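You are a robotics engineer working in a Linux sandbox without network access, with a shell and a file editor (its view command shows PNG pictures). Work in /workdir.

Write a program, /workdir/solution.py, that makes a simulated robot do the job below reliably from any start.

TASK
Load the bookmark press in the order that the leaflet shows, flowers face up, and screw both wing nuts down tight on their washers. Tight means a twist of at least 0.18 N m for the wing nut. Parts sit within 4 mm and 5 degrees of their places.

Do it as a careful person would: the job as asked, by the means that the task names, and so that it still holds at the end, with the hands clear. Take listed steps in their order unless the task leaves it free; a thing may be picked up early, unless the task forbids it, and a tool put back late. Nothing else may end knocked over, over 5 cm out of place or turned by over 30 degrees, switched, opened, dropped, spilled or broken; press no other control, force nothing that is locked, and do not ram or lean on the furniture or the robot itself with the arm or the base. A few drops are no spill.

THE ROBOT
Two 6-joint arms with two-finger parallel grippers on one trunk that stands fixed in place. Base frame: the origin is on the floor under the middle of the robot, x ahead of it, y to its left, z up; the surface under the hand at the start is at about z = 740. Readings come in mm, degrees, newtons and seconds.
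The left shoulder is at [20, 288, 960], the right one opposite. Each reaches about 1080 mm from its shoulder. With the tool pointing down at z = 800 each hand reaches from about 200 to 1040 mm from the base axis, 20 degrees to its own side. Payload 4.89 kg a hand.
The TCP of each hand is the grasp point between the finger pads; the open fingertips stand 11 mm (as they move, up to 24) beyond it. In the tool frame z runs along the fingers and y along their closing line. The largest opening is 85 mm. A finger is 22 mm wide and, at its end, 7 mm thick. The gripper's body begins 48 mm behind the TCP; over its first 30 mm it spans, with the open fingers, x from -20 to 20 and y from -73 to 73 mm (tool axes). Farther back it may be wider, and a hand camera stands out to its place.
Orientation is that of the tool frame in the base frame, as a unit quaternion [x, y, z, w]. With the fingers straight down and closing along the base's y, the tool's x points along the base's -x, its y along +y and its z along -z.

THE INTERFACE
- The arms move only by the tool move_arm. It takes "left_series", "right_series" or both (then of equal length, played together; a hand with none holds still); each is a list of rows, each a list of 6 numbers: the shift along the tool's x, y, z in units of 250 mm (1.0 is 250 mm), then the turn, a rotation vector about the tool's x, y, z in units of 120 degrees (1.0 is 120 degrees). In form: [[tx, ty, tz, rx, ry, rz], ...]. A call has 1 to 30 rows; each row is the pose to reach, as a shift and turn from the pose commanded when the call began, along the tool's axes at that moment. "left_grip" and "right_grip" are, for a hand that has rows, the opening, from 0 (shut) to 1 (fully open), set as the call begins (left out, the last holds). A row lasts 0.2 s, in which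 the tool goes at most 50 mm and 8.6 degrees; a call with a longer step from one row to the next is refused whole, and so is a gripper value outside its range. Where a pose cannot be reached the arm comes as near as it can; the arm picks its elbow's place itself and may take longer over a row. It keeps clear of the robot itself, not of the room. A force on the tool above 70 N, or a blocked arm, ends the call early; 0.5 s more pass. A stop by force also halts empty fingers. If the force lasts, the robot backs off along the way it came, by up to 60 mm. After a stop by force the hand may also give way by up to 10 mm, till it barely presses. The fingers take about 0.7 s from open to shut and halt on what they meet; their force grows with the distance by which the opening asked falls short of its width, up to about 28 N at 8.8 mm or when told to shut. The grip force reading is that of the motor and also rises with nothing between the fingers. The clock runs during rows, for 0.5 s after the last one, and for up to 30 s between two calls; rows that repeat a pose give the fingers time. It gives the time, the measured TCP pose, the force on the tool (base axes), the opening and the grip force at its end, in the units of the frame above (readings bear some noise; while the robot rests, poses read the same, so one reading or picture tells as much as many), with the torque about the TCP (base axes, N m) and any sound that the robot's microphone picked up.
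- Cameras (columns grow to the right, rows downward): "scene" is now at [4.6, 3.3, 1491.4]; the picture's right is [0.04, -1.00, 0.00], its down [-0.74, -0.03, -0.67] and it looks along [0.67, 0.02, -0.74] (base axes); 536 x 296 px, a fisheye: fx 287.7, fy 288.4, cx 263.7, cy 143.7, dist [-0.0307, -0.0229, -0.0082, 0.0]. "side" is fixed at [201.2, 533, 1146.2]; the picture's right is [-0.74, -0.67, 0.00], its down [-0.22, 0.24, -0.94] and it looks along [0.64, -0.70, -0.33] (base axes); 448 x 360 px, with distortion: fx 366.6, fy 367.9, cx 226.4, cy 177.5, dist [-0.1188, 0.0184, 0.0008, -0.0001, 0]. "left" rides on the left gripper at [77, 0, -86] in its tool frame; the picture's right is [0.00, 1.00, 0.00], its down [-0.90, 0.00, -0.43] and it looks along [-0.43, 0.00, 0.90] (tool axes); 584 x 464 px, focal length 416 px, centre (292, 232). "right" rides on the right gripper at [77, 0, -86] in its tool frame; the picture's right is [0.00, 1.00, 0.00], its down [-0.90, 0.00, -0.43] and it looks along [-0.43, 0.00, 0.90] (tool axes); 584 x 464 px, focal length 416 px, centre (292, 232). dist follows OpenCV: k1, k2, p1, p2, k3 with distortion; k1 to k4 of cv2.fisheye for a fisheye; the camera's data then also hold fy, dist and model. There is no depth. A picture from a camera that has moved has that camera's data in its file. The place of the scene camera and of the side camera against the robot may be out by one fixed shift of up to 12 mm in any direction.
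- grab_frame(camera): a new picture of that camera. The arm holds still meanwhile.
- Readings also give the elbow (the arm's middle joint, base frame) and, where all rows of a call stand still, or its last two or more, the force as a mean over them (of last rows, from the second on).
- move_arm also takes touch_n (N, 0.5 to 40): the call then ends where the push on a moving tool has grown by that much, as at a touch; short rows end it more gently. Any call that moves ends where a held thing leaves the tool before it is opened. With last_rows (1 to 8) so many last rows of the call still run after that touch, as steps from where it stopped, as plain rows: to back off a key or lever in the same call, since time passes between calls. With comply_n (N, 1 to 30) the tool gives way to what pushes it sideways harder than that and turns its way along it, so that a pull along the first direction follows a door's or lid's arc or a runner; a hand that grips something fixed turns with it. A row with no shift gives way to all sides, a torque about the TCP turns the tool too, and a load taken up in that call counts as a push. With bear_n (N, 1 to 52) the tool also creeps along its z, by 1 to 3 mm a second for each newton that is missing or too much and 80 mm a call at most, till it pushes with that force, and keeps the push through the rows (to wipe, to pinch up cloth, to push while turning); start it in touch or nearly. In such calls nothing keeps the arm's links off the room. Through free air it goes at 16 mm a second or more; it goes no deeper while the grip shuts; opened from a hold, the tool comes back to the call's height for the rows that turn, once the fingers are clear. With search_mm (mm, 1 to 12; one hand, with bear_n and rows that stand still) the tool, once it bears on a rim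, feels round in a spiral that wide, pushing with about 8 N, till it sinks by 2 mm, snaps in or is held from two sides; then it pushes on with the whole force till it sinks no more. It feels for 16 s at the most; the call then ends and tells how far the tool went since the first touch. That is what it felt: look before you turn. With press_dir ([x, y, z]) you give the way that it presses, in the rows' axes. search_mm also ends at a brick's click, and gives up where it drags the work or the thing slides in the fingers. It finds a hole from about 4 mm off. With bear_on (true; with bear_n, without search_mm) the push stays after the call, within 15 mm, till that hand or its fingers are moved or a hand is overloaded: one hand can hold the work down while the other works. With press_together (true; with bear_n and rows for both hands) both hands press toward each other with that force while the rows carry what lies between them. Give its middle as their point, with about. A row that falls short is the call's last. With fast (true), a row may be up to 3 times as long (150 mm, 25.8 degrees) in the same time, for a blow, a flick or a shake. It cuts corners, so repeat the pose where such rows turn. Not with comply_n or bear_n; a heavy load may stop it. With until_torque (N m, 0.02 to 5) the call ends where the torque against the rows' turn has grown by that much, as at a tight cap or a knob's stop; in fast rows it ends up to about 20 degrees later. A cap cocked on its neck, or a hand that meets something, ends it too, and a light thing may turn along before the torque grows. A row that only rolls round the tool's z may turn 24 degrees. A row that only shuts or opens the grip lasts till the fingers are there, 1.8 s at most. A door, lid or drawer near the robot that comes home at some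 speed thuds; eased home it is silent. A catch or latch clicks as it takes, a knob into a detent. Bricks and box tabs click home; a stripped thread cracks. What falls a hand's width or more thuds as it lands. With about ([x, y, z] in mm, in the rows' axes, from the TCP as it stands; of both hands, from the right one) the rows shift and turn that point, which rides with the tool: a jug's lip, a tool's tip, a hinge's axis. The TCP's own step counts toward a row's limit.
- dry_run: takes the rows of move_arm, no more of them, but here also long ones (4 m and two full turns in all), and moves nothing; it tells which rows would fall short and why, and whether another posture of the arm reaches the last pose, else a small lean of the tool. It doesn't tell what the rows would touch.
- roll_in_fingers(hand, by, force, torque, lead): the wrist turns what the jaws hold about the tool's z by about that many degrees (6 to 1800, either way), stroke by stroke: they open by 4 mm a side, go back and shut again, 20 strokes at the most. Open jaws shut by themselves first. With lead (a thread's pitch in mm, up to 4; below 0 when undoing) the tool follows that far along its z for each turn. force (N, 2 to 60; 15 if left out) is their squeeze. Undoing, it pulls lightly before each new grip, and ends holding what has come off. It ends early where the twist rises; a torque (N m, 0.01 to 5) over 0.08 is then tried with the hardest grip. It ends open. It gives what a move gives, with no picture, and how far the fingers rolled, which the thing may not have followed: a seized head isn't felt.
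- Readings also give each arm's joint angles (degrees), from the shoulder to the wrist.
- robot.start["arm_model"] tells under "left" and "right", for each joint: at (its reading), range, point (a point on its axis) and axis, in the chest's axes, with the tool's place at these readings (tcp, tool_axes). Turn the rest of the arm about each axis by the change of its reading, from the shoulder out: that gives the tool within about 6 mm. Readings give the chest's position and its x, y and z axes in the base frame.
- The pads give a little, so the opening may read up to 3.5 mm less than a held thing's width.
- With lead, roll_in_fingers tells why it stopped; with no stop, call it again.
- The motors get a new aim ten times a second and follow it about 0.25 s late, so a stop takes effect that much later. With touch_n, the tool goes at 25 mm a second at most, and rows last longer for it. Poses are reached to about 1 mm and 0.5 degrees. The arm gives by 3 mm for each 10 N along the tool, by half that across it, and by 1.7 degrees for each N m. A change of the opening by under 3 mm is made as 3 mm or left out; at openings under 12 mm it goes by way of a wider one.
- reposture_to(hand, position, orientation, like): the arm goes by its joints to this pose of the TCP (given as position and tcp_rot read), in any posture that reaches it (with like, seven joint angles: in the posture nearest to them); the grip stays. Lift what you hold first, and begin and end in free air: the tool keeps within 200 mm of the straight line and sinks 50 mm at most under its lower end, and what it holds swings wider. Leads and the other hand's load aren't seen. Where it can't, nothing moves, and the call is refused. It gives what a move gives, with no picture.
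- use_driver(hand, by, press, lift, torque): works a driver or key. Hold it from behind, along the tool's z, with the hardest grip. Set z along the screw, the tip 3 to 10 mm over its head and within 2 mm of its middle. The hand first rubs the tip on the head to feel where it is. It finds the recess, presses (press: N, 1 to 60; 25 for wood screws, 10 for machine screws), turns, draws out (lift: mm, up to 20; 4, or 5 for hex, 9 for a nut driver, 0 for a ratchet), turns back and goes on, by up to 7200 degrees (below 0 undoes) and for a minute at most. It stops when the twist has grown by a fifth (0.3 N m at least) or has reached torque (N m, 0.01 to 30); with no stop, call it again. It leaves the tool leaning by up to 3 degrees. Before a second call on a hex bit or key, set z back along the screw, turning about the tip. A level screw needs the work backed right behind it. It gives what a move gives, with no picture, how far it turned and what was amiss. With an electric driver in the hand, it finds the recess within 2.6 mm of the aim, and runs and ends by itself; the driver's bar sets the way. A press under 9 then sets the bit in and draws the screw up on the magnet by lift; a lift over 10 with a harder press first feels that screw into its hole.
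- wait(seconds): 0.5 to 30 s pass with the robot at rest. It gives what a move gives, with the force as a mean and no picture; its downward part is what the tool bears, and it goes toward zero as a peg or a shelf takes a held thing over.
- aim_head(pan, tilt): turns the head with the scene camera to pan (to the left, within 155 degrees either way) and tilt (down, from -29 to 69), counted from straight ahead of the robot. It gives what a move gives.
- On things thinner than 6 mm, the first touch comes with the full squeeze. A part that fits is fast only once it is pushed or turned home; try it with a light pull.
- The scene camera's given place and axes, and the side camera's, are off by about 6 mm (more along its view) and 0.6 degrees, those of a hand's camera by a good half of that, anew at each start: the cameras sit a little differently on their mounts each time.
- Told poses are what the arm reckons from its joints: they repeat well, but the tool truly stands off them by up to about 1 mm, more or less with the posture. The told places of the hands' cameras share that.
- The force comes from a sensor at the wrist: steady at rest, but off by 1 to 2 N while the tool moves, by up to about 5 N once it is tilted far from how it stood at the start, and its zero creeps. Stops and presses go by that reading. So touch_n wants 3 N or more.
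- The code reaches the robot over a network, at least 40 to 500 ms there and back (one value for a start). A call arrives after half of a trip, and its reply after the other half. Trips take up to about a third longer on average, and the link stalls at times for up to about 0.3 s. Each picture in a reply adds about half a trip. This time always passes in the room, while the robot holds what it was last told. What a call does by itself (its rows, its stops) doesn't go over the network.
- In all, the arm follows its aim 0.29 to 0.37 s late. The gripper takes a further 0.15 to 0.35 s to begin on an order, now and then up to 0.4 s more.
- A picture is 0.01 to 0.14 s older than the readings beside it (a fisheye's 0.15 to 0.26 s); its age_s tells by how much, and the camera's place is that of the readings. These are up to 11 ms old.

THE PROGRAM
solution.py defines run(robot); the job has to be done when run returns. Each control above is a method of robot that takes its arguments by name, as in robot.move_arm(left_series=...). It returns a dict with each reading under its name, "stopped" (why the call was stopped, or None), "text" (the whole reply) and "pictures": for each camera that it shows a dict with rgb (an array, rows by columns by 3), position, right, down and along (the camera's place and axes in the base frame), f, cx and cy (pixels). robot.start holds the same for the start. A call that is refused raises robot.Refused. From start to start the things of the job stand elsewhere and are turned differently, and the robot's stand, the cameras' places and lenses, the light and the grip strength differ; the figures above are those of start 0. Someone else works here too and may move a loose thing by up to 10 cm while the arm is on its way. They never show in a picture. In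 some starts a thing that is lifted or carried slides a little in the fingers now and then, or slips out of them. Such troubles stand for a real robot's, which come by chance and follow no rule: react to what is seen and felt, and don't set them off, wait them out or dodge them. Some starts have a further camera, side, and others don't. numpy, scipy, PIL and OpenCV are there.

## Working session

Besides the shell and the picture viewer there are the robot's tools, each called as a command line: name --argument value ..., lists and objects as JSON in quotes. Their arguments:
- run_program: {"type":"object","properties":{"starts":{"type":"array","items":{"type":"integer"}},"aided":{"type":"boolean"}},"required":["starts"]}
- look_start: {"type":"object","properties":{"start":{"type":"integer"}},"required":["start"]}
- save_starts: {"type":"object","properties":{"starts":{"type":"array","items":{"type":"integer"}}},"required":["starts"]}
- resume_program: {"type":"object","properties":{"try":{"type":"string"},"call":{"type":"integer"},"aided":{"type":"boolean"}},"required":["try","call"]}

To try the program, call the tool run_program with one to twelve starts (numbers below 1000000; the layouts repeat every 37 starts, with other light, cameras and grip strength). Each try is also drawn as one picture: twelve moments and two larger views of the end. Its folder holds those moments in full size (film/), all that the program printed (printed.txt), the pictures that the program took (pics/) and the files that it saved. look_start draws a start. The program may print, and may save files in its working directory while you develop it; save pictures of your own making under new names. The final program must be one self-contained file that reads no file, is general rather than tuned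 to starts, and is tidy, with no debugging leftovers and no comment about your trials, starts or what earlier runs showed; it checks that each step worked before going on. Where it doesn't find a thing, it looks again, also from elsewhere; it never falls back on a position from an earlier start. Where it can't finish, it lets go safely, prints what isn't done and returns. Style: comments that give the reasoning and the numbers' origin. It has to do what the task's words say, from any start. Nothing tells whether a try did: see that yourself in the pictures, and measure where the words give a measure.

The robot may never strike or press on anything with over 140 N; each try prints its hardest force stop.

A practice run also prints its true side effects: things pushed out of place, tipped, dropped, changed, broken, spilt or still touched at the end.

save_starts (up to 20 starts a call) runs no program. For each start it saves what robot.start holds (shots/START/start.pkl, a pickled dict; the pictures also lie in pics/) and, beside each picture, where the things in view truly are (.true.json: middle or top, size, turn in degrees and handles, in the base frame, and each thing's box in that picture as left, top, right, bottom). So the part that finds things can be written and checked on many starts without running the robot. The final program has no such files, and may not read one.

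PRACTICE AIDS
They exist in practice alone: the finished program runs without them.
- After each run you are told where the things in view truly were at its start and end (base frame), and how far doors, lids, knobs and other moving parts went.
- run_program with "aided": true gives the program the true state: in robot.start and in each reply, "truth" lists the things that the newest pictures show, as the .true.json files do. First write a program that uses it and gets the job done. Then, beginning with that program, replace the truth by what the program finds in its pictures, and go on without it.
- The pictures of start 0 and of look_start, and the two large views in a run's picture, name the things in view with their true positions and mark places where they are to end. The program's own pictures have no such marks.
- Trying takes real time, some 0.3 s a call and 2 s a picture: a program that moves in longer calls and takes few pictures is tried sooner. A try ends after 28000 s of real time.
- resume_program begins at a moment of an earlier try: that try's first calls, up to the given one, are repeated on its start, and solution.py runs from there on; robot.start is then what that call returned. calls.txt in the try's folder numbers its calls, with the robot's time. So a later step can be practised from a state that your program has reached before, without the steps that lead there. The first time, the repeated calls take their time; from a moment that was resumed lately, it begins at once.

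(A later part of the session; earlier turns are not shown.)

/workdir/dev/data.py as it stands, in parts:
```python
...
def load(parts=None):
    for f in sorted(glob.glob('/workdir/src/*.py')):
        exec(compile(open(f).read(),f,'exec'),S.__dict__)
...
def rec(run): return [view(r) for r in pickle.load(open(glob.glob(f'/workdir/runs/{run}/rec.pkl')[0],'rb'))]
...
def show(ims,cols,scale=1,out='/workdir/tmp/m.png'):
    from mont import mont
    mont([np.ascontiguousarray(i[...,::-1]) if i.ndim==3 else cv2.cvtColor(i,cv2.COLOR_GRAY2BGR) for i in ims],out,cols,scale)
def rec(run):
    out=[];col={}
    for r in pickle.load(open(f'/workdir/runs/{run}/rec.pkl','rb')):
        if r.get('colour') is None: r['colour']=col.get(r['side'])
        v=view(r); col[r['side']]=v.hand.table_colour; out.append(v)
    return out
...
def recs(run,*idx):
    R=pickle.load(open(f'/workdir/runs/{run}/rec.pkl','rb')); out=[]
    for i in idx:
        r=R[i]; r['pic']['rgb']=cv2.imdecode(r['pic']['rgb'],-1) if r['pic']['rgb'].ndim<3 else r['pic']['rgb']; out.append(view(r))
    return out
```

```bash
cd /workdir; grep -A1 "feel<retr\|grip<retr\|ways\|work_free\|>> fallen \[ \|drag" runs/037_start143/log.txt | grep -v "^--\|travel\|^#" | sed 's/array//g; s/NOTE.*/STOP/' | cut -c1-170 | head -90; grep -B3 -A1 "above 70\|70 N" runs/037_start143/log.txt | cut -c1-250;  cat > tmp/v.py <<'E'
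import sys; sys.path.insert(0,'dev')
from data import *
run=sys.argv[1]
R=pickle.load(open(f'runs/{run}/rec.pkl','rb')); idx=[i for i,r in enumerate(R) if r['name']=='retrieve'][::3]
a=recs(run,*idx[:15])
show([v.rgb for v in a],5,0.5)
E
python tmp/v.py 037_start143
```

```text
   >> fallen [ 742.06 -169.68  758.73  -29.41    2.05 -106.89] card False
   >> ways [(6.1, ([ 724.26, -165.64,  795.17,   73.11,    0.6 ,    1.96]), 3.9), (6.1, ([ 724.26, -165.64,  795.17, -106.89,    0.6 ,    1.96]), 3.9), (6.5, ([ 730.07, -
   t=376.4 p=[ 724.3 -165.8  795.5   73.2    0.7    1.7] F=[0.0, -0.1, 0.3] T=[-0.01, -0.03, 0.04] gap=16.7 
   t=378.4 p=[ 724.4 -165.8  795.6   73.2    0.8    2.2] F=[0.2, -0.4, 1.8] T=[-0.01, -0.01, 0.03] gap=0.0 
   >> fallen [ 746.   -170.95  757.26  -25.71    3.   -107.22] card False
   >> ways []
   t=406.7 p=[ 700.3 -154.1  842.   -20.1    0.1   -0. ] F=[-0.5, 0.2, 0.1] T=[-0.05, -0.05, -0.02] gap=40.1 
   t=410.4 p=[ 700.3 -154.1  792.   -20.1    0.1   -0. ] F=[-0.3, -0.3, 0.0] T=[0.03, -0.03, -0.02] gap=40.1 
   t=413.8 p=[ 738.8 -169.   792.1  -20.1    0.1   -0. ] F=[0.1, 0.5, 0.1] T=[-0.08, 0.03, -0.02] gap=40.1 
   t=415.1 p=[ 739.4 -168.8  789.1  -20.1    0.     0.1] F=[-0.3, -0.1, 0.3] T=[0.01, -0.04, -0.02] gap=40.1 STOP
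   t=416.9 p=[ 739.2 -168.6  849.1  -20.1    0.1   -0. ] F=[-0.1, 0.1, -0.2] T=[-0.02, -0.01, -0.03] gap=40.1 
   >> fallen [ 749.19 -171.6   754.31  -18.57    2.99 -109.37] card False
   >> ways []
   t=446.3 p=[ 699.8 -153.4  841.   -19.6    0.1   -0.2] F=[-0.1, -1.4, 0.2] T=[0.19, 0.0, -0.01] gap=40.1 
   t=450.1 p=[ 700.1 -153.7  791.7  -20.1   -0.    -0.2] F=[0.0, -0.4, 0.0] T=[0.06, 0.02, -0.01] gap=40.1 
   t=453.4 p=[ 738.4 -167.9  791.7  -20.1   -0.    -0.2] F=[-0.2, -0.1, 0.0] T=[0.0, 0.0, -0.02] gap=40.1 
   t=455.8 p=[ 738.6 -167.9  770.7  -20.1    0.1   -0.1] F=[-1.3, -0.2, 3.2] T=[0.01, -0.04, 0.0] gap=40.1 
   t=457.6 p=[ 738.4 -167.9  829.2  -20.1   -0.    -0.2] F=[-0.4, 0.1, -0.6] T=[-0.03, -0.04, -0.02] gap=40.1 
   >> fallen [ 753.65 -173.22  749.64  -16.61    2.49 -109.28] card False
   >> ways []
   >> drag [33.5  20.06]
   t=487.8 p=[ 763.8 -176.6  822.6  -19.1   -0.1    0. ] F=[0.0, -0.5, 0.0] T=[0.06, 0.01, -0.03] gap=40.1 
   t=492.4 p=[ 764.2 -176.6  772.5  -19.1   -0.1    0. ] F=[0.1, -0.1, 1.3] T=[0.01, 0.03, -0.02] gap=40.1 STOP
   t=495.9 p=[ 797.4 -156.8  772.2  -19.1   -0.1    0. ] F=[-1.0, -0.2, 2.5] T=[0.0, -0.04, -0.02] gap=40.1 
   t=497.7 p=[ 797.2 -156.7  830.8  -19.1    0.     0. ] F=[-0.9, -0.4, -0.1] T=[0.06, -0.12, -0.04] gap=40.1 
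   >> fallen [ 783.96 -152.73  747.27   -2.34   -0.35 -110.08] card False
   >> ways [(1.3, ([ 805.25,  -96.51,  763.88, -110.08,   -2.32,    0.47]), 54.0), (1.3, ([805.25, -96.51, 763.88,  69.92,  -2.32,   0.47]), 54.0)]
   t=532.5 p=[ 804.6  -96.6  763.9 -110.2   -2.1    0.5] F=[0.0, 0.0, -0.4] T=[-0.02, -0.01, 0.03] gap=67.3 
   t=534.9 p=[ 805.4  -97.   763.9 -110.1   -2.1    0.5] F=[-0.4, 0.5, 0.4] T=[-0.09, -0.06, 0.04] gap=54.1 
   >> fallen [ 658.77 -136.13  757.11   36.98   -0.01 -110.04] card False
   >> ways [(5.5, ([ 674.18, -141.74,  795.86,   69.96,   -0.  ,   -0.01]), 3.9), (5.5, ([ 674.18, -141.74,  795.86, -110.04,   -0.  ,   -0.01]), 3.9), (6.0, ([ 667.32, -
   t=645.6 p=[ 674.3 -141.9  795.7   69.8    0.1    0.1] F=[0.0, 0.0, 0.6] T=[-0.03, -0.03, 0.02] gap=17.3 
   t=648.2 p=[ 674.3 -141.9  796.1   69.8    0.1    0.1] F=[0.1, -0.1, 1.3] T=[-0.02, 0.03, 0.03] gap=0.0 
   >> fallen [ 660.9  -137.37  755.     32.21   -0.06 -109.83] card False
   >> ways [(8.2, ([ 677.45, -143.29,  792.33,   70.17,   -0.02,   -0.06]), 3.9), (8.2, ([ 677.45, -143.29,  792.33, -109.83,   -0.02,   -0.06]), 3.9), (8.6, ([ 670.67, -
   t=682.5 p=[ 677.1 -143.   792.6 -109.5   -0.1   -0.2] F=[-0.2, 0.2, -0.2] T=[-0.06, -0.06, 0.03] gap=16.3 
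   t=684.5 p=[ 677.1 -143.   792.7 -109.5   -0.1   -0.2] F=[0.1, 0.4, 0.3] T=[-0.1, 0.0, 0.04] gap=0.0 
   >> fallen [ 658.44 -136.45  753.2    25.45    0.09 -109.85] card False
   >> ways []
   t=711.0 p=[ 701.  -151.5  841.4  -19.8    0.2    0.1] F=[0.0, -0.3, 0.1] T=[0.03, 0.01, -0.02] gap=40.5 
   t=714.8 p=[ 701.4 -151.6  791.8  -19.8    0.2    0.1] F=[-0.2, -0.3, 0.1] T=[0.04, 0.0, -0.02] gap=40.5 
   t=718.2 p=[ 663.  -137.8  791.8  -20.1    0.     0.1] F=[-0.2, -0.3, 0.3] T=[0.06, -0.02, -0.03] gap=40.5 
   t=719.6 p=[ 663.1 -137.5  786.5  -20.1    0.     0.1] F=[-0.1, -0.5, 1.2] T=[0.05, 0.04, -0.02] gap=40.5 STOP
   t=721.4 p=[ 662.6 -137.5  846.2  -20.1    0.     0.1] F=[-0.3, -0.3, -0.5] T=[0.02, -0.02, -0.03] gap=40.5 
   >> fallen [ 658.42 -136.26  753.45   27.08   -0.09 -109.85] card False
   >> ways []
   t=753.0 p=[ 701.  -151.8  841.4  -19.8    0.     0. ] F=[-0.2, -0.3, 0.4] T=[0.04, -0.01, -0.02] gap=40.5 
   t=756.7 p=[ 701.  -151.8  791.4  -19.8    0.     0. ] F=[-0.3, -0.4, 0.6] T=[0.05, -0.02, -0.03] gap=40.5 
   t=760.1 p=[ 662.4 -137.4  791.4  -19.8    0.     0. ] F=[0.2, -0.6, 0.1] T=[0.09, 0.06, -0.03] gap=40.5 
   t=761.5 p=[ 662.5 -137.4  786.1  -19.8    0.     0. ] F=[-0.9, -0.5, 1.2] T=[0.06, -0.1, -0.02] gap=40.5 STOP
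   t=763.3 p=[ 662.1 -137.7  846.1  -19.8    0.     0. ] F=[-0.5, 0.0, -0.1] T=[0.0, -0.05, -0.05] gap=40.5 
   >> fallen [ 658.51 -136.41  753.49   26.39   -0.01 -109.83] card False
   >> ways []
   t=794.0 p=[ 700.8 -151.6  841.5  -20.2    0.     0. ] F=[-0.6, -0.2, -0.2] T=[0.03, -0.06, -0.03] gap=40.5 
   t=797.8 p=[ 701.  -151.7  791.5  -20.2   -0.1   -0.1] F=[-0.3, -0.7, 1.0] T=[0.1, -0.04, -0.03] gap=40.5 
   t=801.2 p=[ 662.2 -138.2  791.2  -20.2   -0.1    0. ] F=[-0.4, -0.5, 0.3] T=[0.08, -0.04, -0.03] gap=40.5 
   t=802.7 p=[ 662.6 -138.   786.2  -20.2    0.     0. ] F=[-1.1, -0.6, 1.0] T=[0.09, -0.08, -0.02] gap=40.5 STOP
   t=804.5 p=[ 662.2 -138.1  846.1  -20.2    0.     0. ] F=[-0.9, -0.4, 0.3] T=[0.07, -0.11, -0.04] gap=40.5 
   >> fallen [ 658.78 -136.29  753.54   26.59   -0.08 -109.82] card False
   >> ways [(4.4, ([ 650.03, -133.11,  772.13,   70.2 ,   24.99,   -9.08]), 54.0), (4.4, ([ 650.03, -133.11,  772.13, -109.8 ,   24.99,   -9.08]), 54.0), (4.9, ([ 643.25,
   t=959.7 p=[ 637.1 -170.9  772.7   70.1   25.    -9. ] F=[-0.5, -0.2, 1.3] T=[-0.02, -0.03, 0.04] gap=67.3 
   t=960.9 p=[ 637.2 -170.5  777.5   70.1   24.8   -9.3] F=[-0.5, -0.2, 0.4] T=[0.0, -0.04, 0.0] gap=19.0 STOP
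   >> fallen [ 656.11 -134.92  751.51   19.04   -0.11 -110.2 ] card False
   >> ways []
   >> drag [ 1.46 47.41]
   t=991.4 p=[ 665.8 -137.8  822.6  -20.2   -0.1    0.1] F=[0.2, -0.8, 0.6] T=[0.12, 0.07, -0.02] gap=40.1 STOP
   t=996.5 p=[ 666.4 -137.9  766.5  -20.2   -0.1    0.1] F=[-0.8, -0.6, 1.1] T=[0.07, -0.07, -0.03] gap=40.1 STOP
   t=1000.4 p=[668.3 -91.  766.2 -20.2   0.    0. ] F=[-0.9, -4.2, 6.5] T=[0.15, -0.06, -0.03] gap=40.5 STOP
   t=1002.2 p=[667.7 -89.9 824.7 -20.2  -0.1   0.1] F=[-0.6, -0.5, -0.1] T=[0.06, -0.06, -0.03] gap=40.1 STOP
   >> fallen [ 658.66 -102.07  740.5     0.11    0.1  -110.69] card False
   >> ways []
   >> drag [ 8.31 50.31]
   t=1033.4 p=[ 669.2 -105.7  822.8  -20.6    0.1   -0.1] F=[-0.5, -0.6, -0.1] T=[0.08, -0.04, -0.02] gap=40.1 STOP
   t=1038.5 p=[ 669.7 -105.4  766.4  -20.6    0.1   -0.1] F=[-0.5, -0.7, 0.8] T=[0.09, -0.04, -0.02] gap=40.1 STOP
   t=1042.7 p=[678.  -55.5 766.3 -20.6   0.1  -0.2] F=[-0.8, -3.0, 3.4] T=[0.18, -0.04, -0.03] gap=40.5 STOP
   t=1044.4 p=[677.4 -55.2 824.8 -20.6   0.1  -0.1] F=[-0.3, -0.9, -0.7] T=[0.14, -0.01, -0.03] gap=40.1 STOP
   >> fallen [ 664.73  -69.16  740.81    1.84   -0.02 -110.74] card False
   >> ways [(3.5, ([ 649.95, -106.33,  761.62,   69.26,    1.71,   -0.66]), 54.0), (3.5, ([ 649.95, -106.33,  761.62, -110.74,    1.71,   -0.66]), 54.0), (3.7, ([ 678.27,
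   t=1075.5 p=[656.7 -87.3 777.5  69.5   1.9  -0.7] F=[-0.6, -0.1, 0.9] T=[-0.02, -0.11, 0.03] gap=67.3 STOP
   t=1078.2 p=[657.1 -87.3 778.   69.2   1.8  -0.6] F=[-0.6, -0.1, -0.7] T=[-0.02, -0.09, 0.0] gap=0.0 STOP
   >> fallen [ 665.42  -69.39  740.2     0.54    0.17 -110.73] card False
   >> ways [(3.3, ([ 679.38,  -31.94,  761.12, -110.73,    0.53,   -0.11]), 54.0), (3.3, ([679.38, -31.94, 761.12,  69.27,   0.53,  -0.11]), 54.0), (4.0, ([ 651.07, -106.
   t=1112.5 p=[ 658.7  -88.3  778.7 -110.8    0.7   -0.2] F=[-1.2, 0.4, 1.1] T=[-0.07, -0.12, 0.02] gap=67.3 STOP
   t=1115.4 p=[ 658.2  -87.6  779.2 -110.8    0.5   -0.3] F=[-0.3, -0.1, -0.5] T=[-0.05, -0.07, 0.01] gap=0.0 STOP
#259 feel<retrieve_slab<retrieve move_arm {'left_series': '30 rows to [0.0, -0.0, 110.5, 0.0, 0.0, -0.0]', 'touch_n': 3.5}
   t=959.7 p=[ 637.1 -170.9  772.7   70.1   25.    -9. ] F=[-0.5, -0.2, 1.3] T=[-0.02, -0.03, 0.04] gap=67.3 
#260 grip<retrieve_slab<retrieve move_arm {'left_series': '6 rows to [0.0, 0.2, 0.0, 0.0, 0.0, -0.0]', 'left_grip': 0.0}
   t=960.9 p=[ 637.2 -170.5  777.5   70.1   24.8   -9.3] F=[-0.5, -0.2, 0.4] T=[0.0, -0.04, 0.0] gap=19.0 NOTE ['stops so far: 1, the hardest at 70 N', 'stopped in row 1 (left hand): the force on the tool passed its limit at 70 N (the readings are fr
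   >> STEP 260 look over the table
#261 grip<let_go<survey move_arm {'left_series': '6 rows to [0.0, 0.0, 0.0, 0.0, 0.0, 0.0]', 'left_grip': 0.39}
   t=963.4 p=[ 637.3 -170.5  777.3   70.1   24.8   -9.3] F=[-0.4, 0.1, -0.2] T=[-0.04, -0.06, 0.01] gap=32.6 NOTE ['stops so far: 1, the hardest at 70 N']
#262 let_go<survey move_arm {'left_series': '9 rows to [0.4, -41.8, -83.7, 0.0, 0.0, 0.0]'}
   t=966.0 p=[ 637.4 -170.7  871.2   70.1   24.8   -9.3] F=[-0.5, -0.2, -0.2] T=[-0.02, -0.07, 0.01] gap=32.6 NOTE ['stops so far: 1, the hardest at 70 N']
#263 travel<retrieve<survey move_arm {'left_series': '21 rows to [-58.5, -43.8, -77.0, -17.1, 26.4, 112.7]', 'left_grip': 1.0}
   t=971.0 p=[ 661.5 -117.5  959.7  -45.     0.1   -0. ] F=[0.0, -0.3, -0.1] T=[0.0, -0.02, -0.02] gap=85.3 NOTE ['stops so far: 1, the hardest at 70 N']
#264 retrieve<survey grab_frame {'camera': 'left'}
   >> view 71
#265 travel<retrieve<survey move_arm {'left_series': '14 rows to [-37.1, -44.1, 0.1, -0.0, 0.0, -80.0]', 'left_grip': 1.0}
   t=974.7 p=[ 657.  -174.8  959.4   35.     0.4    0.4] F=[0.1, 0.5, -0.1] T=[-0.1, 0.01, 0.0] gap=85.3 NOTE ['stops so far: 1, the hardest at 70 N']
#266 retrieve<survey grab_frame {'camera': 'left'}
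   >> view 72
#267 travel<retrieve<survey move_arm {'left_series': '14 rows to [-34.0, -30.5, -2.3, 3.8, 2.1, -80.0]', 'left_grip': 1.0}
   t=978.5 p=[ 702.5 -180.2  962.1  114.8    2.9   -2.8] F=[-0.3, 0.6, -0.4] T=[-0.14, -0.05, 0.01] gap=85.3 NOTE ['stops so far: 1, the hardest at 70 N']
#268 retrieve<survey grab_frame {'camera': 'left'}
--
   >> ways []
   >> drag [ 1.46 47.41]
#269 travel<park<use move_arm {'left_series': '16 rows to [-435.8, -27.9, -85.8, -4.7, -0.8, 114.9]'}
   t=987.4 p=[ 538.6  229.4 1019.9   -0.     0.    -0.1] F=[-0.4, 0.0, 0.1] T=[-0.03, -0.08, 0.0] gap=85.3 NOTE ['stops so far: 1, the hardest at 70 N']
#270 travel<work_free<retrieve_slab move_arm {'right_series': '16 rows to [-126.6, 350.8, 197.5, 0.1, -0.0, 20.2]', 'right_grip': 0.47}
   t=991.4 p=[ 665.8 -137.8  822.6  -20.2   -0.1    0.1] F=[0.2, -0.8, 0.6] T=[0.12, 0.07, -0.02] gap=40.1 NOTE ['stops so far: 1, the hardest at 70 N']
#271 feel<work_free<retrieve_slab move_arm {'right_series': '23 rows to [-0.3, -0.2, 60.0, 0.0, -0.0, 0.0]', 'touch_n': 3.5}
   t=996.5 p=[ 666.4 -137.9  766.5  -20.2   -0.1    0.1] F=[-0.8, -0.6, 1.1] T=[0.07, -0.07, -0.03] gap=40.1 NOTE ['stops so far: 1, the hardest at 70 N', "stopped in row 22 (right hand): the force on the tool changed by as much as was asked; the com
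#272 work_free<retrieve_slab<retrieve move_arm {'right_series': '16 rows to [15.0, 45.0, 1.6, 0.0, 0.0, 0.0]'}
   t=1000.4 p=[668.3 -91.  766.2 -20.2   0.    0. ] F=[-0.9, -4.2, 6.5] T=[0.15, -0.06, -0.03] gap=40.5 NOTE ['stops so far: 1, the hardest at 70 N']
#273 work_free<retrieve_slab<retrieve move_arm {'right_series': '5 rows to [0.1, 0.1, -60.0, 0.0, 0.0, 0.0]'}
   t=1002.2 p=[667.7 -89.9 824.7 -20.2  -0.1   0.1] F=[-0.6, -0.5, -0.1] T=[0.06, -0.06, -0.03] gap=40.1 NOTE ['stops so far: 1, the hardest at 70 N']
   >> STEP 273 look over the table
#274 grip<let_go<survey move_arm {'right_series': '6 rows to [0.0, 0.0, 0.0, 0.0, 0.0, 0.0]', 'right_grip': 0.64}
   t=1004.8 p=[667.7 -89.9 824.8 -20.2  -0.1   0.1] F=[-0.5, -0.4, -0.3] T=[0.06, -0.04, -0.03] gap=54.1 NOTE ['stops so far: 1, the hardest at 70 N']
#275 let_go<survey move_arm {'right_series': '6 rows to [0.1, 0.1, -45.9, 0.0, 0.0, 0.0]'}
   t=1006.8 p=[667.6 -90.  870.9 -20.2  -0.1   0.1] F=[-0.2, -0.4, 0.0] T=[0.07, 0.02, -0.04] gap=54.1 NOTE ['stops so far: 1, the hardest at 70 N']
#276 travel<park<use move_arm {'right_series': '13 rows to [-17.5, -418.9, -149.7, 0.1, -0.1, -20.2]'}
   t=1010.2 p=[ 539.1 -489.3 1019.8    0.1    0.1   -0.2] F=[-0.1, -0.4, -0.1] T=[0.07, 0.02, -0.03] gap=54.1 NOTE ['stops so far: 1, the hardest at 70 N']
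#277 travel<retrieve<survey move_arm {'left_series': '15 rows to [-154.0, -333.7, 60.9, -0.0, 0.0, 90.0]', 'left_grip': 1.0}
   t=1014.0 p=[ 692.6 -104.3  959.1  -90.     0.     0. ] F=[-0.6, 0.4, -0.2] T=[-0.09, -0.08, -0.01] gap=85.3 NOTE ['stops so far: 1, the hardest at 70 N']
#278 retrieve<survey grab_frame {'camera': 'left'}
   >> view 74
#279 travel<retrieve<survey move_arm {'left_series': '13 rows to [-37.0, -44.0, -0.0, 0.0, 0.0, -80.0]', 'left_grip': 1.0}
   t=1017.6 p=[ 649.2 -140.7  959.7  -10.2    0.1   -0. ] F=[0.1, 0.1, -0.6] T=[-0.03, -0.01, 0.0] gap=85.3 NOTE ['stops so far: 1, the hardest at 70 N']
#280 retrieve<survey grab_frame {'camera': 'left'}
   >> view 75
#281 travel<retrieve<survey move_arm {'left_series': '14 rows to [-37.2, -44.2, 0.1, -0.0, 0.0, -80.1]', 'left_grip': 1.0}
   t=1021.3 p=[ 678.3 -191.3  959.3   70.    -0.1    0.2] F=[0.0, 0.1, -0.3] T=[-0.07, 0.01, 0.0] gap=85.3 NOTE ['stops so far: 1, the hardest at 70 N']
#282 retrieve<survey grab_frame {'camera': 'left'}
--
   >> ways []
   >> drag [ 8.31 50.31]
#283 travel<park<use move_arm {'left_series': '13 rows to [-348.5, 274.0, -60.3, 0.1, -0.0, 70.0]'}
   t=1029.4 p=[ 538.8  230.1 1019.2    0.3   -0.1   -0.2] F=[-0.3, 0.0, -0.4] T=[-0.03, -0.07, 0.0] gap=85.3 NOTE ['stops so far: 1, the hardest at 70 N']
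#284 travel<work_free<retrieve_slab move_arm {'right_series': '16 rows to [-129.3, 383.9, 197.0, -0.1, 0.0, 20.7]', 'right_grip': 0.47}
   t=1033.4 p=[ 669.2 -105.7  822.8  -20.6    0.1   -0.1] F=[-0.5, -0.6, -0.1] T=[0.08, -0.04, -0.02] gap=40.1 NOTE ['stops so far: 1, the hardest at 70 N']
#285 feel<work_free<retrieve_slab move_arm {'right_series': '23 rows to [0.1, -0.1, 60.0, -0.0, 0.0, 0.0]', 'touch_n': 3.5}
   t=1038.5 p=[ 669.7 -105.4  766.4  -20.6    0.1   -0.1] F=[-0.5, -0.7, 0.8] T=[0.09, -0.04, -0.02] gap=40.1 NOTE ['stops so far: 1, the hardest at 70 N', "stopped in row 22 (right hand): the force on the tool changed by as much as was asked; the co
#286 work_free<retrieve_slab<retrieve move_arm {'right_series': '17 rows to [9.9, 50.0, 1.4, 0.0, 0.0, 0.0]'}
   t=1042.7 p=[678.  -55.5 766.3 -20.6   0.1  -0.2] F=[-0.8, -3.0, 3.4] T=[0.18, -0.04, -0.03] gap=40.5 NOTE ['stops so far: 1, the hardest at 70 N']
#287 work_free<retrieve_slab<retrieve move_arm {'right_series': '5 rows to [-0.1, -0.1, -60.0, 0.0, 0.0, 0.0]'}
   t=1044.4 p=[677.4 -55.2 824.8 -20.6   0.1  -0.1] F=[-0.3, -0.9, -0.7] T=[0.14, -0.01, -0.03] gap=40.1 NOTE ['stops so far: 1, the hardest at 70 N']
< truncated lines 149-189 >
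...to [-37.2, -44.2, -0.1, -0.0, -0.0, -80.0]', 'left_grip': 1.0}
   t=1096.9 p=[ 664.9 -182.8  959.3   49.8   -0.2    0.2] F=[-0.2, 0.6, -0.2] T=[-0.15, -0.02, 0.0] gap=85.3 NOTE ['stops so far: 1, the hardest at 70 N']
#307 retrieve<survey grab_frame {'camera': 'left'}
--
   >> fallen [ 665.42  -69.39  740.2     0.54    0.17 -110.73] card False
   >> ways [(3.3, array([ 679.38,  -31.94,  761.12, -110.73,    0.53,   -0.11]), 54.0), (3.3, array([679.38, -31.94, 761.12,  69.27,   0.53,  -0.11]), 54.0), (4.0, array([ 651.07, -106.76,  760.88,   69.27,    0.53,   -0.11]), 54.0), (4.0, array([ 65
#308 travel<retrieve_slab<retrieve move_arm {'left_series': '23 rows to [-67.9, 67.0, 88.3, -0.2, -0.8, 160.7]', 'left_grip': 0.79}
   t=1106.7 p=[ 657.3  -87.9  871.  -110.8    0.5   -0.1] F=[0.0, 0.3, 0.3] T=[-0.09, -0.02, 0.02] gap=67.3 NOTE ['stops so far: 1, the hardest at 70 N']
#309 feel<retrieve_slab<retrieve move_arm {'left_series': '30 rows to [-0.0, -0.0, 110.1, -0.0, -0.0, -0.0]', 'touch_n': 3.5}
   t=1112.5 p=[ 658.7  -88.3  778.7 -110.8    0.7   -0.2] F=[-1.2, 0.4, 1.1] T=[-0.07, -0.12, 0.02] gap=67.3 NOTE ['stops so far: 1, the hardest at 70 N', "stopped in row 26 (left hand): the force on the tool changed by as much as was asked; the comm
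#310 grip<retrieve_slab<retrieve move_arm {'left_series': '6 rows to [0.0, -0.0, -0.4, 0.0, 0.0, 0.0]', 'left_grip': 0.0}
   t=1115.4 p=[ 658.2  -87.6  779.2 -110.8    0.5   -0.3] F=[-0.3, -0.1, -0.5] T=[-0.05, -0.07, 0.01] gap=0.0 NOTE ['stops so far: 1, the hardest at 70 N']
   >> STEP 310 look over the table
#311 grip<let_go<survey move_arm {'left_series': '6 rows to [0.0, 0.0, 0.0, 0.0, 0.0, 0.0]', 'left_grip': 0.16}
   t=1117.8 p=[ 658.2  -87.6  779.2 -110.8    0.5   -0.3] F=[-0.1, 0.2, -0.8] T=[-0.08, -0.04, 0.01] gap=13.9 NOTE ['stops so far: 1, the hardest at 70 N']
#312 let_go<survey move_arm {'left_series': '9 rows to [-0.0, 1.1, -91.8, 0.0, 0.0, 0.0]'}
   t=1120.4 p=[ 658.2  -88.1  870.8 -110.8    0.5   -0.3] F=[0.0, 0.2, 0.0] T=[-0.07, -0.02, -0.01] gap=13.9 NOTE ['stops so far: 1, the hardest at 70 N']
#313 travel<look_around<survey move_arm {'left_series': '17 rows to [9.2, 32.0, -147.5, 0.4, 0.7, -110.8]', 'left_grip': 1.0}
   t=1124.5 p=[ 689.8  -90.6 1019.1   -0.3    0.2    0.5] F=[-0.2, 0.1, -0.3] T=[-0.07, -0.02, -0.01] gap=84.7 NOTE ['stops so far: 1, the hardest at 70 N']
#314 look_around<survey grab_frame {'camera': 'left'}
   >> view 83
#315 travel<look_around<survey move_arm {'left_series': '7 rows to [-144.7, 38.6, 18.2, 8.2, -13.8, -0.1]', 'left_grip': 1.0}
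   t=1126.9 p=[ 834.9  -51.9 1000.8    0.1   13.8   -7.9] F=[-0.6, 0.4, -0.1] T=[-0.11, -0.09, 0.01] gap=84.7 NOTE ['stops so far: 1, the hardest at 70 N']
#316 look_around<survey grab_frame {'camera': 'left'}
   >> view 84
#317 travel<look_around<survey move_arm {'left_series': '8 rows to [-52.5, 184.7, -29.6, -6.8, 10.0, 0.1]', 'left_grip': 1.0}
   t=1129.4 p=[ 881.9  136.3 1015.9   -0.1    3.8   -1.4] F=[-0.5, -0.3, -0.5] T=[-0.01, -0.11, -0.01] gap=84.7 NOTE ['stops so far: 1, the hardest at 70 N']
#318 look_around<survey grab_frame {'camera': 'left'}
   >> view 85
#319 travel<look_around<survey move_arm {'left_series': '8 rows to [191.1, -6.5, -15.2, -1.3, 3.8, -0.0]', 'left_grip': 1.0}
   t=1132.0 p=[ 689.5  129.6 1018.7   -0.1   -0.1    0. ] F=[0.1, -0.1, -0.2] T=[-0.01, 0.0, 0.01] gap=84.7 NOTE ['stops so far: 1, the hardest at 70 N']
#320 look_around<survey grab_frame {'camera': 'left'}
   >> view 86
#321 travel<park<use move_arm {'left_series': '6 rows to [150.0, 100.2, -1.1, 0.0, -0.0, -0.0]'}
   t=1134.1 p=[ 539.4  229.2 1020.    -0.1   -0.1    0. ] F=[0.3, 0.1, -0.5] T=[-0.05, 0.03, 0.01] gap=84.7 NOTE ['stops so far: 1, the hardest at 70 N']
#322 travel<look_around<survey move_arm {'right_series': '12 rows to [-149.9, 319.9, 1.8, 0.1, 0.0, -0.0]', 'right_grip': 1.0}
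   t=1137.3 p=[ 690.5 -170.2 1018.7   -0.1    0.1    0.3] F=[-1.1, -0.7, 0.2] T=[0.1, -0.13, -0.03] gap=85.3 NOTE ['stops so far: 1, the hardest at 70 N']
#323 look_around<survey grab_frame {'camera': 'right'}
   >> view 87
#324 travel<look_around<survey move_arm {'right_series': '8 rows to [-191.3, -5.2, 2.8, -1.0, -3.8, -0.0]', 'right_grip': 1.0}
   t=1139.8 p=[ 881.4 -175.5 1016.1   -0.     3.8    1.3] F=[-0.8, -0.4, -0.1] T=[0.07, -0.06, -0.02] gap=85.3 NOTE ['stops so far: 1, the hardest at 70 N']
#325 look_around<survey grab_frame {'camera': 'right'}
   >> view 88
#326 travel<look_around<survey move_arm {'right_series': '10 rows to [-18.9, -254.5, -6.5, 1.1, 3.8, -0.0]', 'right_grip': 1.0}
   t=1142.8 p=[ 899.9 -430.2 1019.1   -0.     0.1    0. ] F=[-0.2, 0.2, 0.1] T=[-0.03, 0.0, -0.03] gap=85.3 NOTE ['stops so far: 1, the hardest at 70 N']
#327 look_around<survey grab_frame {'camera': 'right'}
   >> view 89
#328 travel<look_around<survey move_arm {'right_series': '9 rows to [210.0, 0.1, 0.0, 0.0, 0.0, 0.0]', 'right_grip': 1.0}
   t=1145.5 p=[ 690.2 -429.8 1018.9   -0.     0.1    0. ] F=[-1.1, -0.6, 0.1] T=[0.09, -0.11, -0.02] gap=85.3 NOTE ['stops so far: 1, the hardest at 70 N']
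#329 look_around<survey grab_frame {'camera': 'right'}
--
   >> stock [ 709.41 -154.71  740.4     0.      0.   -110.12] pink [('blue', 837, -415), ('green', 649, 86), ('card', 922, -422), ('card', 905, 86), ('card', 665, -69), ('board', 941, -131), ('washer', 755, -50), ('washer', 778, -145), ('nut', 774, -
   >> STEP 329 put on layer 4 (card)
#330 travel<park<use move_arm {'right_series': '6 rows to [150.1, -59.9, -1.4, 0.0, 0.0, 0.0]'}
   t=1156.8 p=[ 540.4 -489.6 1020.    -0.     0.2    0. ] F=[-0.6, -0.8, -0.1] T=[0.13, -0.05, -0.03] gap=85.3 NOTE ['stops so far: 1, the hardest at 70 N']
#331 travel<look_at<shift move_arm {'left_series': '13 rows to [-137.5, -301.8, 148.9, -0.0, -0.0, 19.7]', 'left_grip': 1.0}
   t=1160.2 p=[677.9 -72.1 871.  -19.7  -0.1  -0.1] F=[-0.2, 0.0, -0.6] T=[-0.04, -0.02, 0.0] gap=84.7 NOTE ['stops so far: 1, the hardest at 70 N']
#332 look_at<shift<plain_grip grab_frame {'camera': 'left'}
   >> view 91
#333 travel<pick<shift move_arm {'left_series': '9 rows to [47.0, -0.6, 79.5, -0.0, -12.0, 0.0]', 'left_grip': 0.58}
   t=1163.0 p=[633.  -56.8 791.4 -19.7  11.4  -3.7] F=[-0.4, 0.0, 0.2] T=[-0.05, -0.06, 0.04] gap=49.0 NOTE ['stops so far: 1, the hardest at 70 N']
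#334 pick<shift<plain_grip grab_frame {'camera': 'left'}
   >> view 92
   >> refit nut 1.5 [-0.06  0.15  0.    0.    0.    0.  ] [1. 1. 1.] [1.   1.   0.85]
#335 feel<pick<shift move_arm {'left_series': '8 rows to [5.0, -0.0, 23.4, 0.1, -0.0, -0.0]', 'touch_n': 3.5}
   t=1165.6 p=[633.1 -56.7 767.5 -19.6  11.3  -4.2] F=[0.0, 0.3, 0.5] T=[-0.08, 0.02, 0.01] gap=49.0 NOTE ['stops so far: 1, the hardest at 70 N']
#336 settle<settle<pick move_arm {'left_series': '4 rows to [0.1, -0.0, -0.0, -0.0, 0.0, 0.0]', 'touch_n': 10}
   t=1167.2 p=[633.1 -56.7 767.5 -19.6  11.3  -4.2] F=[0.2, 0.2, 0.5] T=[-0.08, 0.04, 0.0] gap=49.0 NOTE ['stops so far: 1, the hardest at 70 N']
#337 grip<pick<shift move_arm {'left_series': '6 rows to [0.0, 0.0, 0.0, 0.0, 0.0, 0.0]', 'left_grip': 0.0}
   t=1168.8 p=[633.1 -56.7 767.5 -19.6  11.3  -4.2] F=[0.2, -0.2, 0.6] T=[0.0, 0.06, 0.02] gap=15.3 NOTE ['stops so far: 1, the hardest at 70 N', 'stopped in row 3 (left hand): the held thing left the tool; the commanded pose is now the measured one'
   >> pick left nut [633.31 -56.85 740.4    0.     0.   -88.02] miss [ 0.23 -0.01 -0.01  0.12 -0.02 -0.12] gap 15.3
#338 reach<carry<put_down move_arm {'left_series': '3 rows to [-10.4, -0.1, -48.8, 0.0, 0.0, 0.0]'}
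   t=1170.2 p=[633.1 -56.7 817.4 -19.6  11.3  -4.2] F=[-0.5, -0.2, -0.8] T=[-0.04, -0.08, -0.01] gap=15.3 NOTE ['stops so far: 1, the hardest at 70 N']
#339 reach<carry<put_down move_arm {'left_series': '8 rows to [-125.7, 94.3, 26.5, 0.0, 0.0, 0.0]'}
   t=1172.6 p=[786.3 -10.8 817.9 -19.6  11.3  -4.2] F=[-0.5, -0.4, -0.3] T=[-0.02, -0.08, 0.01] gap=15.3 NOTE ['stops so far: 1, the hardest at 70 N']
#340 feel<put_down<shift move_arm {'left_series': '19 rows to [10.5, 0.0, 48.6, 0.0, 0.0, 0.0]', 'touch_n': 3.5}
   t=1177.2 p=[785.5 -10.9 768.1 -19.6  11.3  -4.2] F=[-0.6, -0.5, 0.0] T=[0.02, -0.07, 0.05] gap=15.3 NOTE ['stops so far: 1, the hardest at 70 N']
#341 grip<release<put_down move_arm {'left_series': '6 rows to [0.0, 0.0, 0.0, 0.0, 0.0, 0.0]', 'left_grip': 0.32}
   t=1179.6 p=[785.5 -10.9 768.1 -19.6  11.3  -4.2] F=[-0.3, -0.3, 0.3] T=[0.0, -0.03, 0.04] gap=27.2 NOTE ['stops so far: 1, the hardest at 70 N']
#342 release<put_down<shift move_arm {'left_series': '4 rows to [0.0, -0.0, -24.5, 0.0, 0.0, 0.0]'}
   t=1181.2 p=[780.4  -9.6 791.5 -19.6  11.3  -4.2] F=[-0.4, 0.3, -0.5] T=[-0.09, -0.06, -0.02] gap=27.2 NOTE ['stops so far: 1, the hardest at 70 N']
#343 travel<park<use move_arm {'left_series': '14 rows to [252.7, 144.4, -287.5, -2.2, 11.9, -19.5]'}
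   t=1184.7 p=[ 540.   230.2 1019.9   -0.2    0.2    0.1] F=[0.4, 0.1, -0.1] T=[-0.06, 0.04, 0.0] gap=27.2 NOTE ['stops so far: 1, the hardest at 70 N']
#344 travel<look_at_press<load_layer move_arm {'right_series': '14 rows to [-173.4, 337.1, 149.2, -0.0, 0.1, -69.9]', 'right_grip': 1.0}
   t=1188.3 p=[ 713.6 -152.2  871.3   69.6    0.3    0. ] F=[-0.8, -0.7, 0.3] T=[0.11, -0.09, -0.03] gap=85.3 NOTE ['stops so far: 1, the hardest at 70 N']
#345 look_at_press<load_layer grab_frame {'camera': 'right'}
--
   >> stud [ 1.1  -0.02] [0.21 0.35] 0.72
   >> far [0.23 0.02 0.   0.   0.   0.  ] [1.   0.94 0.95]
#346 travel<look_at<load_layer move_arm {'right_series': '6 rows to [-45.3, 74.5, 0.0, -0.1, 0.0, 0.5]', 'right_grip': 1.0}
   t=1190.5 p=[659.4 -84.  871.2  69.5  -0.1  -0.1] F=[0.1, -0.6, -0.5] T=[0.11, 0.06, -0.02] gap=85.3 NOTE ['stops so far: 1, the hardest at 70 N']
#347 look_at<load_layer grab_frame {'camera': 'right'}
   >> view 94
#348 travel<pick<load_layer move_arm {'right_series': '9 rows to [-17.3, -3.2, 86.0, 0.0, -0.0, -0.0]', 'right_grip': 0.78}
   t=1193.3 p=[669.  -69.2 785.6  69.5  -0.1  -0.1] F=[-0.5, -0.9, 0.6] T=[0.14, -0.04, -0.02] gap=66.0 NOTE ['stops so far: 1, the hardest at 70 N']
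#349 pick<load_layer grab_frame {'camera': 'right'}
   >> view 95
   >> refit card 1.5 [-0.09 -0.27 -0.04  0.    0.    0.  ] [1.   0.98 1.   0.   1.   1.  ] [0.91 1.   0.9  1.   0.95]
#350 feel<pick<load_layer move_arm {'right_series': '9 rows to [0.0, 0.1, 24.2, 0.0, -0.0, 0.0]', 'touch_n': 3.5}
   t=1194.9 p=[668.9 -69.1 779.1  69.5   0.1  -0.1] F=[-0.3, -0.7, 1.7] T=[0.12, -0.05, -0.02] gap=66.3 NOTE ['stops so far: 1, the hardest at 70 N', "stopped in row 4 (right hand): the force on the tool changed by as much as was asked; the commanded
   >> STEP 350 look over the table
#351 grip<let_go<survey move_arm {'right_series': '6 rows to [0.0, 0.0, 0.0, 0.0, 0.0, 0.0]', 'right_grip': 0.94}
   t=1197.3 p=[668.9 -69.2 779.2  69.5   0.1  -0.1] F=[-0.2, -0.7, 0.4] T=[0.12, 0.01, -0.02] gap=80.2 NOTE ['stops so far: 1, the hardest at 70 N']
#352 let_go<survey move_arm {'right_series': '9 rows to [0.1, -0.2, -91.9, 0.0, 0.0, 0.0]'}
   t=1199.9 p=[668.8 -69.4 871.2  69.5   0.1  -0.1] F=[-0.1, -0.7, 0.0] T=[0.12, 0.01, -0.04] gap=80.2 NOTE ['stops so far: 1, the hardest at 70 N']
#353 travel<park<use move_arm {'right_series': '13 rows to [439.3, -27.0, -148.4, -0.1, -0.0, 69.5]'}
   t=1203.2 p=[ 538.7 -490.4 1019.4   -0.2    0.     0.2] F=[0.2, -0.1, -0.2] T=[0.03, 0.07, -0.03] gap=80.2 NOTE ['stops so far: 1, the hardest at 70 N']
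#354 travel<look_around<survey move_arm {'left_series': '12 rows to [-150.4, -320.1, 1.2, 0.0, 0.1, -0.1]', 'left_grip': 1.0}
   t=1206.4 p=[ 689.3  -90.6 1018.    -0.2    0.     0.2] F=[-0.2, 0.5, -0.3] T=[-0.13, -0.02, 0.01] gap=85.3 NOTE ['stops so far: 1, the hardest at 70 N']
#355 look_around<survey grab_frame {'camera': 'left'}
   >> view 96
#356 travel<look_around<survey move_arm {'left_series': '7 rows to [-144.8, 38.6, 17.7, 8.1, -13.8, -0.1]', 'left_grip': 1.0}
   t=1208.8 p=[ 834.3  -52.1 1001.    -0.2   13.8   -8.1] F=[-0.6, 0.0, 0.0] T=[-0.05, -0.08, 0.01] gap=85.3 NOTE ['stops so far: 1, the hardest at 70 N']
#357 look_around<survey grab_frame {'camera': 'left'}
   >> view 97
#358 travel<look_around<survey move_arm {'left_series': '8 rows to [-52.3, 184.8, -29.6, -6.8, 10.0, 0.1]', 'left_grip': 1.0}
   t=1211.3 p=[ 881.   136.  1016.1    0.     4.    -1.3] F=[-0.2, -0.4, -0.3] T=[0.0, -0.04, 0.01] gap=85.3 NOTE ['stops so far: 1, the hardest at 70 N']
#359 look_around<survey grab_frame {'camera': 'left'}
   >> view 98
#360 travel<look_around<survey move_arm {'left_series': '8 rows to [190.9, -6.3, -15.4, -1.3, 3.8, 0.0]', 'left_grip': 1.0}
   t=1213.9 p=[ 689.8  129.3 1018.2   -0.1    0.     0. ] F=[0.2, 0.1, 0.1] T=[-0.05, 0.03, 0.02] gap=85.3 NOTE ['stops so far: 1, the hardest at 70 N']
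#361 look_around<survey grab_frame {'camera': 'left'}
   >> view 99
#362 travel<park<use move_arm {'left_series': '6 rows to [150.1, 100.3, -1.3, 0.0, 0.0, -0.0]'}
   t=1216.0 p=[ 539.4  230.2 1019.7   -0.1    0.1   -0.1] F=[0.5, 0.1, -0.9] T=[-0.05, 0.05, 0.01] gap=85.3 NOTE ['stops so far: 1, the hardest at 70 N']
#363 travel<look_around<survey move_arm {'right_series': '12 rows to [-150.1, 320.1, 1.6, 0.1, 0.0, -0.1]', 'right_grip': 1.0}
   t=1219.2 p=[ 689.8 -170.3 1018.2   -0.1    0.     0.1] F=[-0.5, -0.5, -0.4] T=[0.08, -0.03, -0.03] gap=85.3 NOTE ['stops so far: 1, the hardest at 70 N']
#364 look_around<survey grab_frame {'camera': 'right'}
   >> view 100
#365 travel<look_around<survey move_arm {'right_series': '8 rows to [-191.5, -5.2, 2.6, -1.1, -3.8, -0.0]', 'right_grip': 1.0}
   t=1221.7 p=[ 881.  -175.4 1015.2   -0.1    3.8    1. ] F=[-0.5, -0.4, -0.3] T=[0.06, -0.03, -0.03] gap=85.3 NOTE ['stops so far: 1, the hardest at 70 N']
#366 look_around<survey grab_frame {'camera': 'right'}
   >> view 101
#367 travel<look_around<survey move_arm {'right_series': '10 rows to [-19.2, -254.5, -6.4, 1.1, 3.8, -0.0]', 'right_grip': 1.0}
   t=1224.7 p=[ 900.5 -430.2 1018.2   -0.     0.1    0. ] F=[-0.2, -0.6, -0.2] T=[0.09, 0.01, -0.02] gap=85.3 NOTE ['stops so far: 1, the hardest at 70 N']
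#368 look_around<survey grab_frame {'camera': 'right'}
   >> view 102
#369 travel<look_around<survey move_arm {'right_series': '9 rows to [210.1, 0.1, -0.2, 0.0, 0.0, 0.0]', 'right_grip': 1.0}
   t=1227.4 p=[ 690.  -430.  1018.6   -0.     0.1    0. ] F=[0.3, -0.3, -0.1] T=[0.06, 0.08, -0.04] gap=85.3 NOTE ['stops so far: 1, the hardest at 70 N']
#370 look_around<survey grab_frame {'camera': 'right'}
--
   >> stock [ 714.15 -156.39  740.4     0.      0.   -112.99] pink [('blue', 837, -415), ('green', 650, 85), ('card', 922, -422), ('card', 905, 86), ('card', 666, -69), ('board', 941, -131), ('washer', 778, -145), ('washer', 757, -50), ('nut', 774, -
   >> STEP 370 put on layer 4 (card)
#371 travel<park move_arm {'right_series': '6 rows to [150.1, -59.8, -1.5, 0.0, 0.0, 0.0]'}
   t=1236.4 p=[ 539.5 -489.7 1020.1   -0.     0.1    0. ] F=[0.1, -0.9, 0.2] T=[0.14, 0.05, -0.03] gap=85.3 NOTE ['stops so far: 1, the hardest at 70 N']
```

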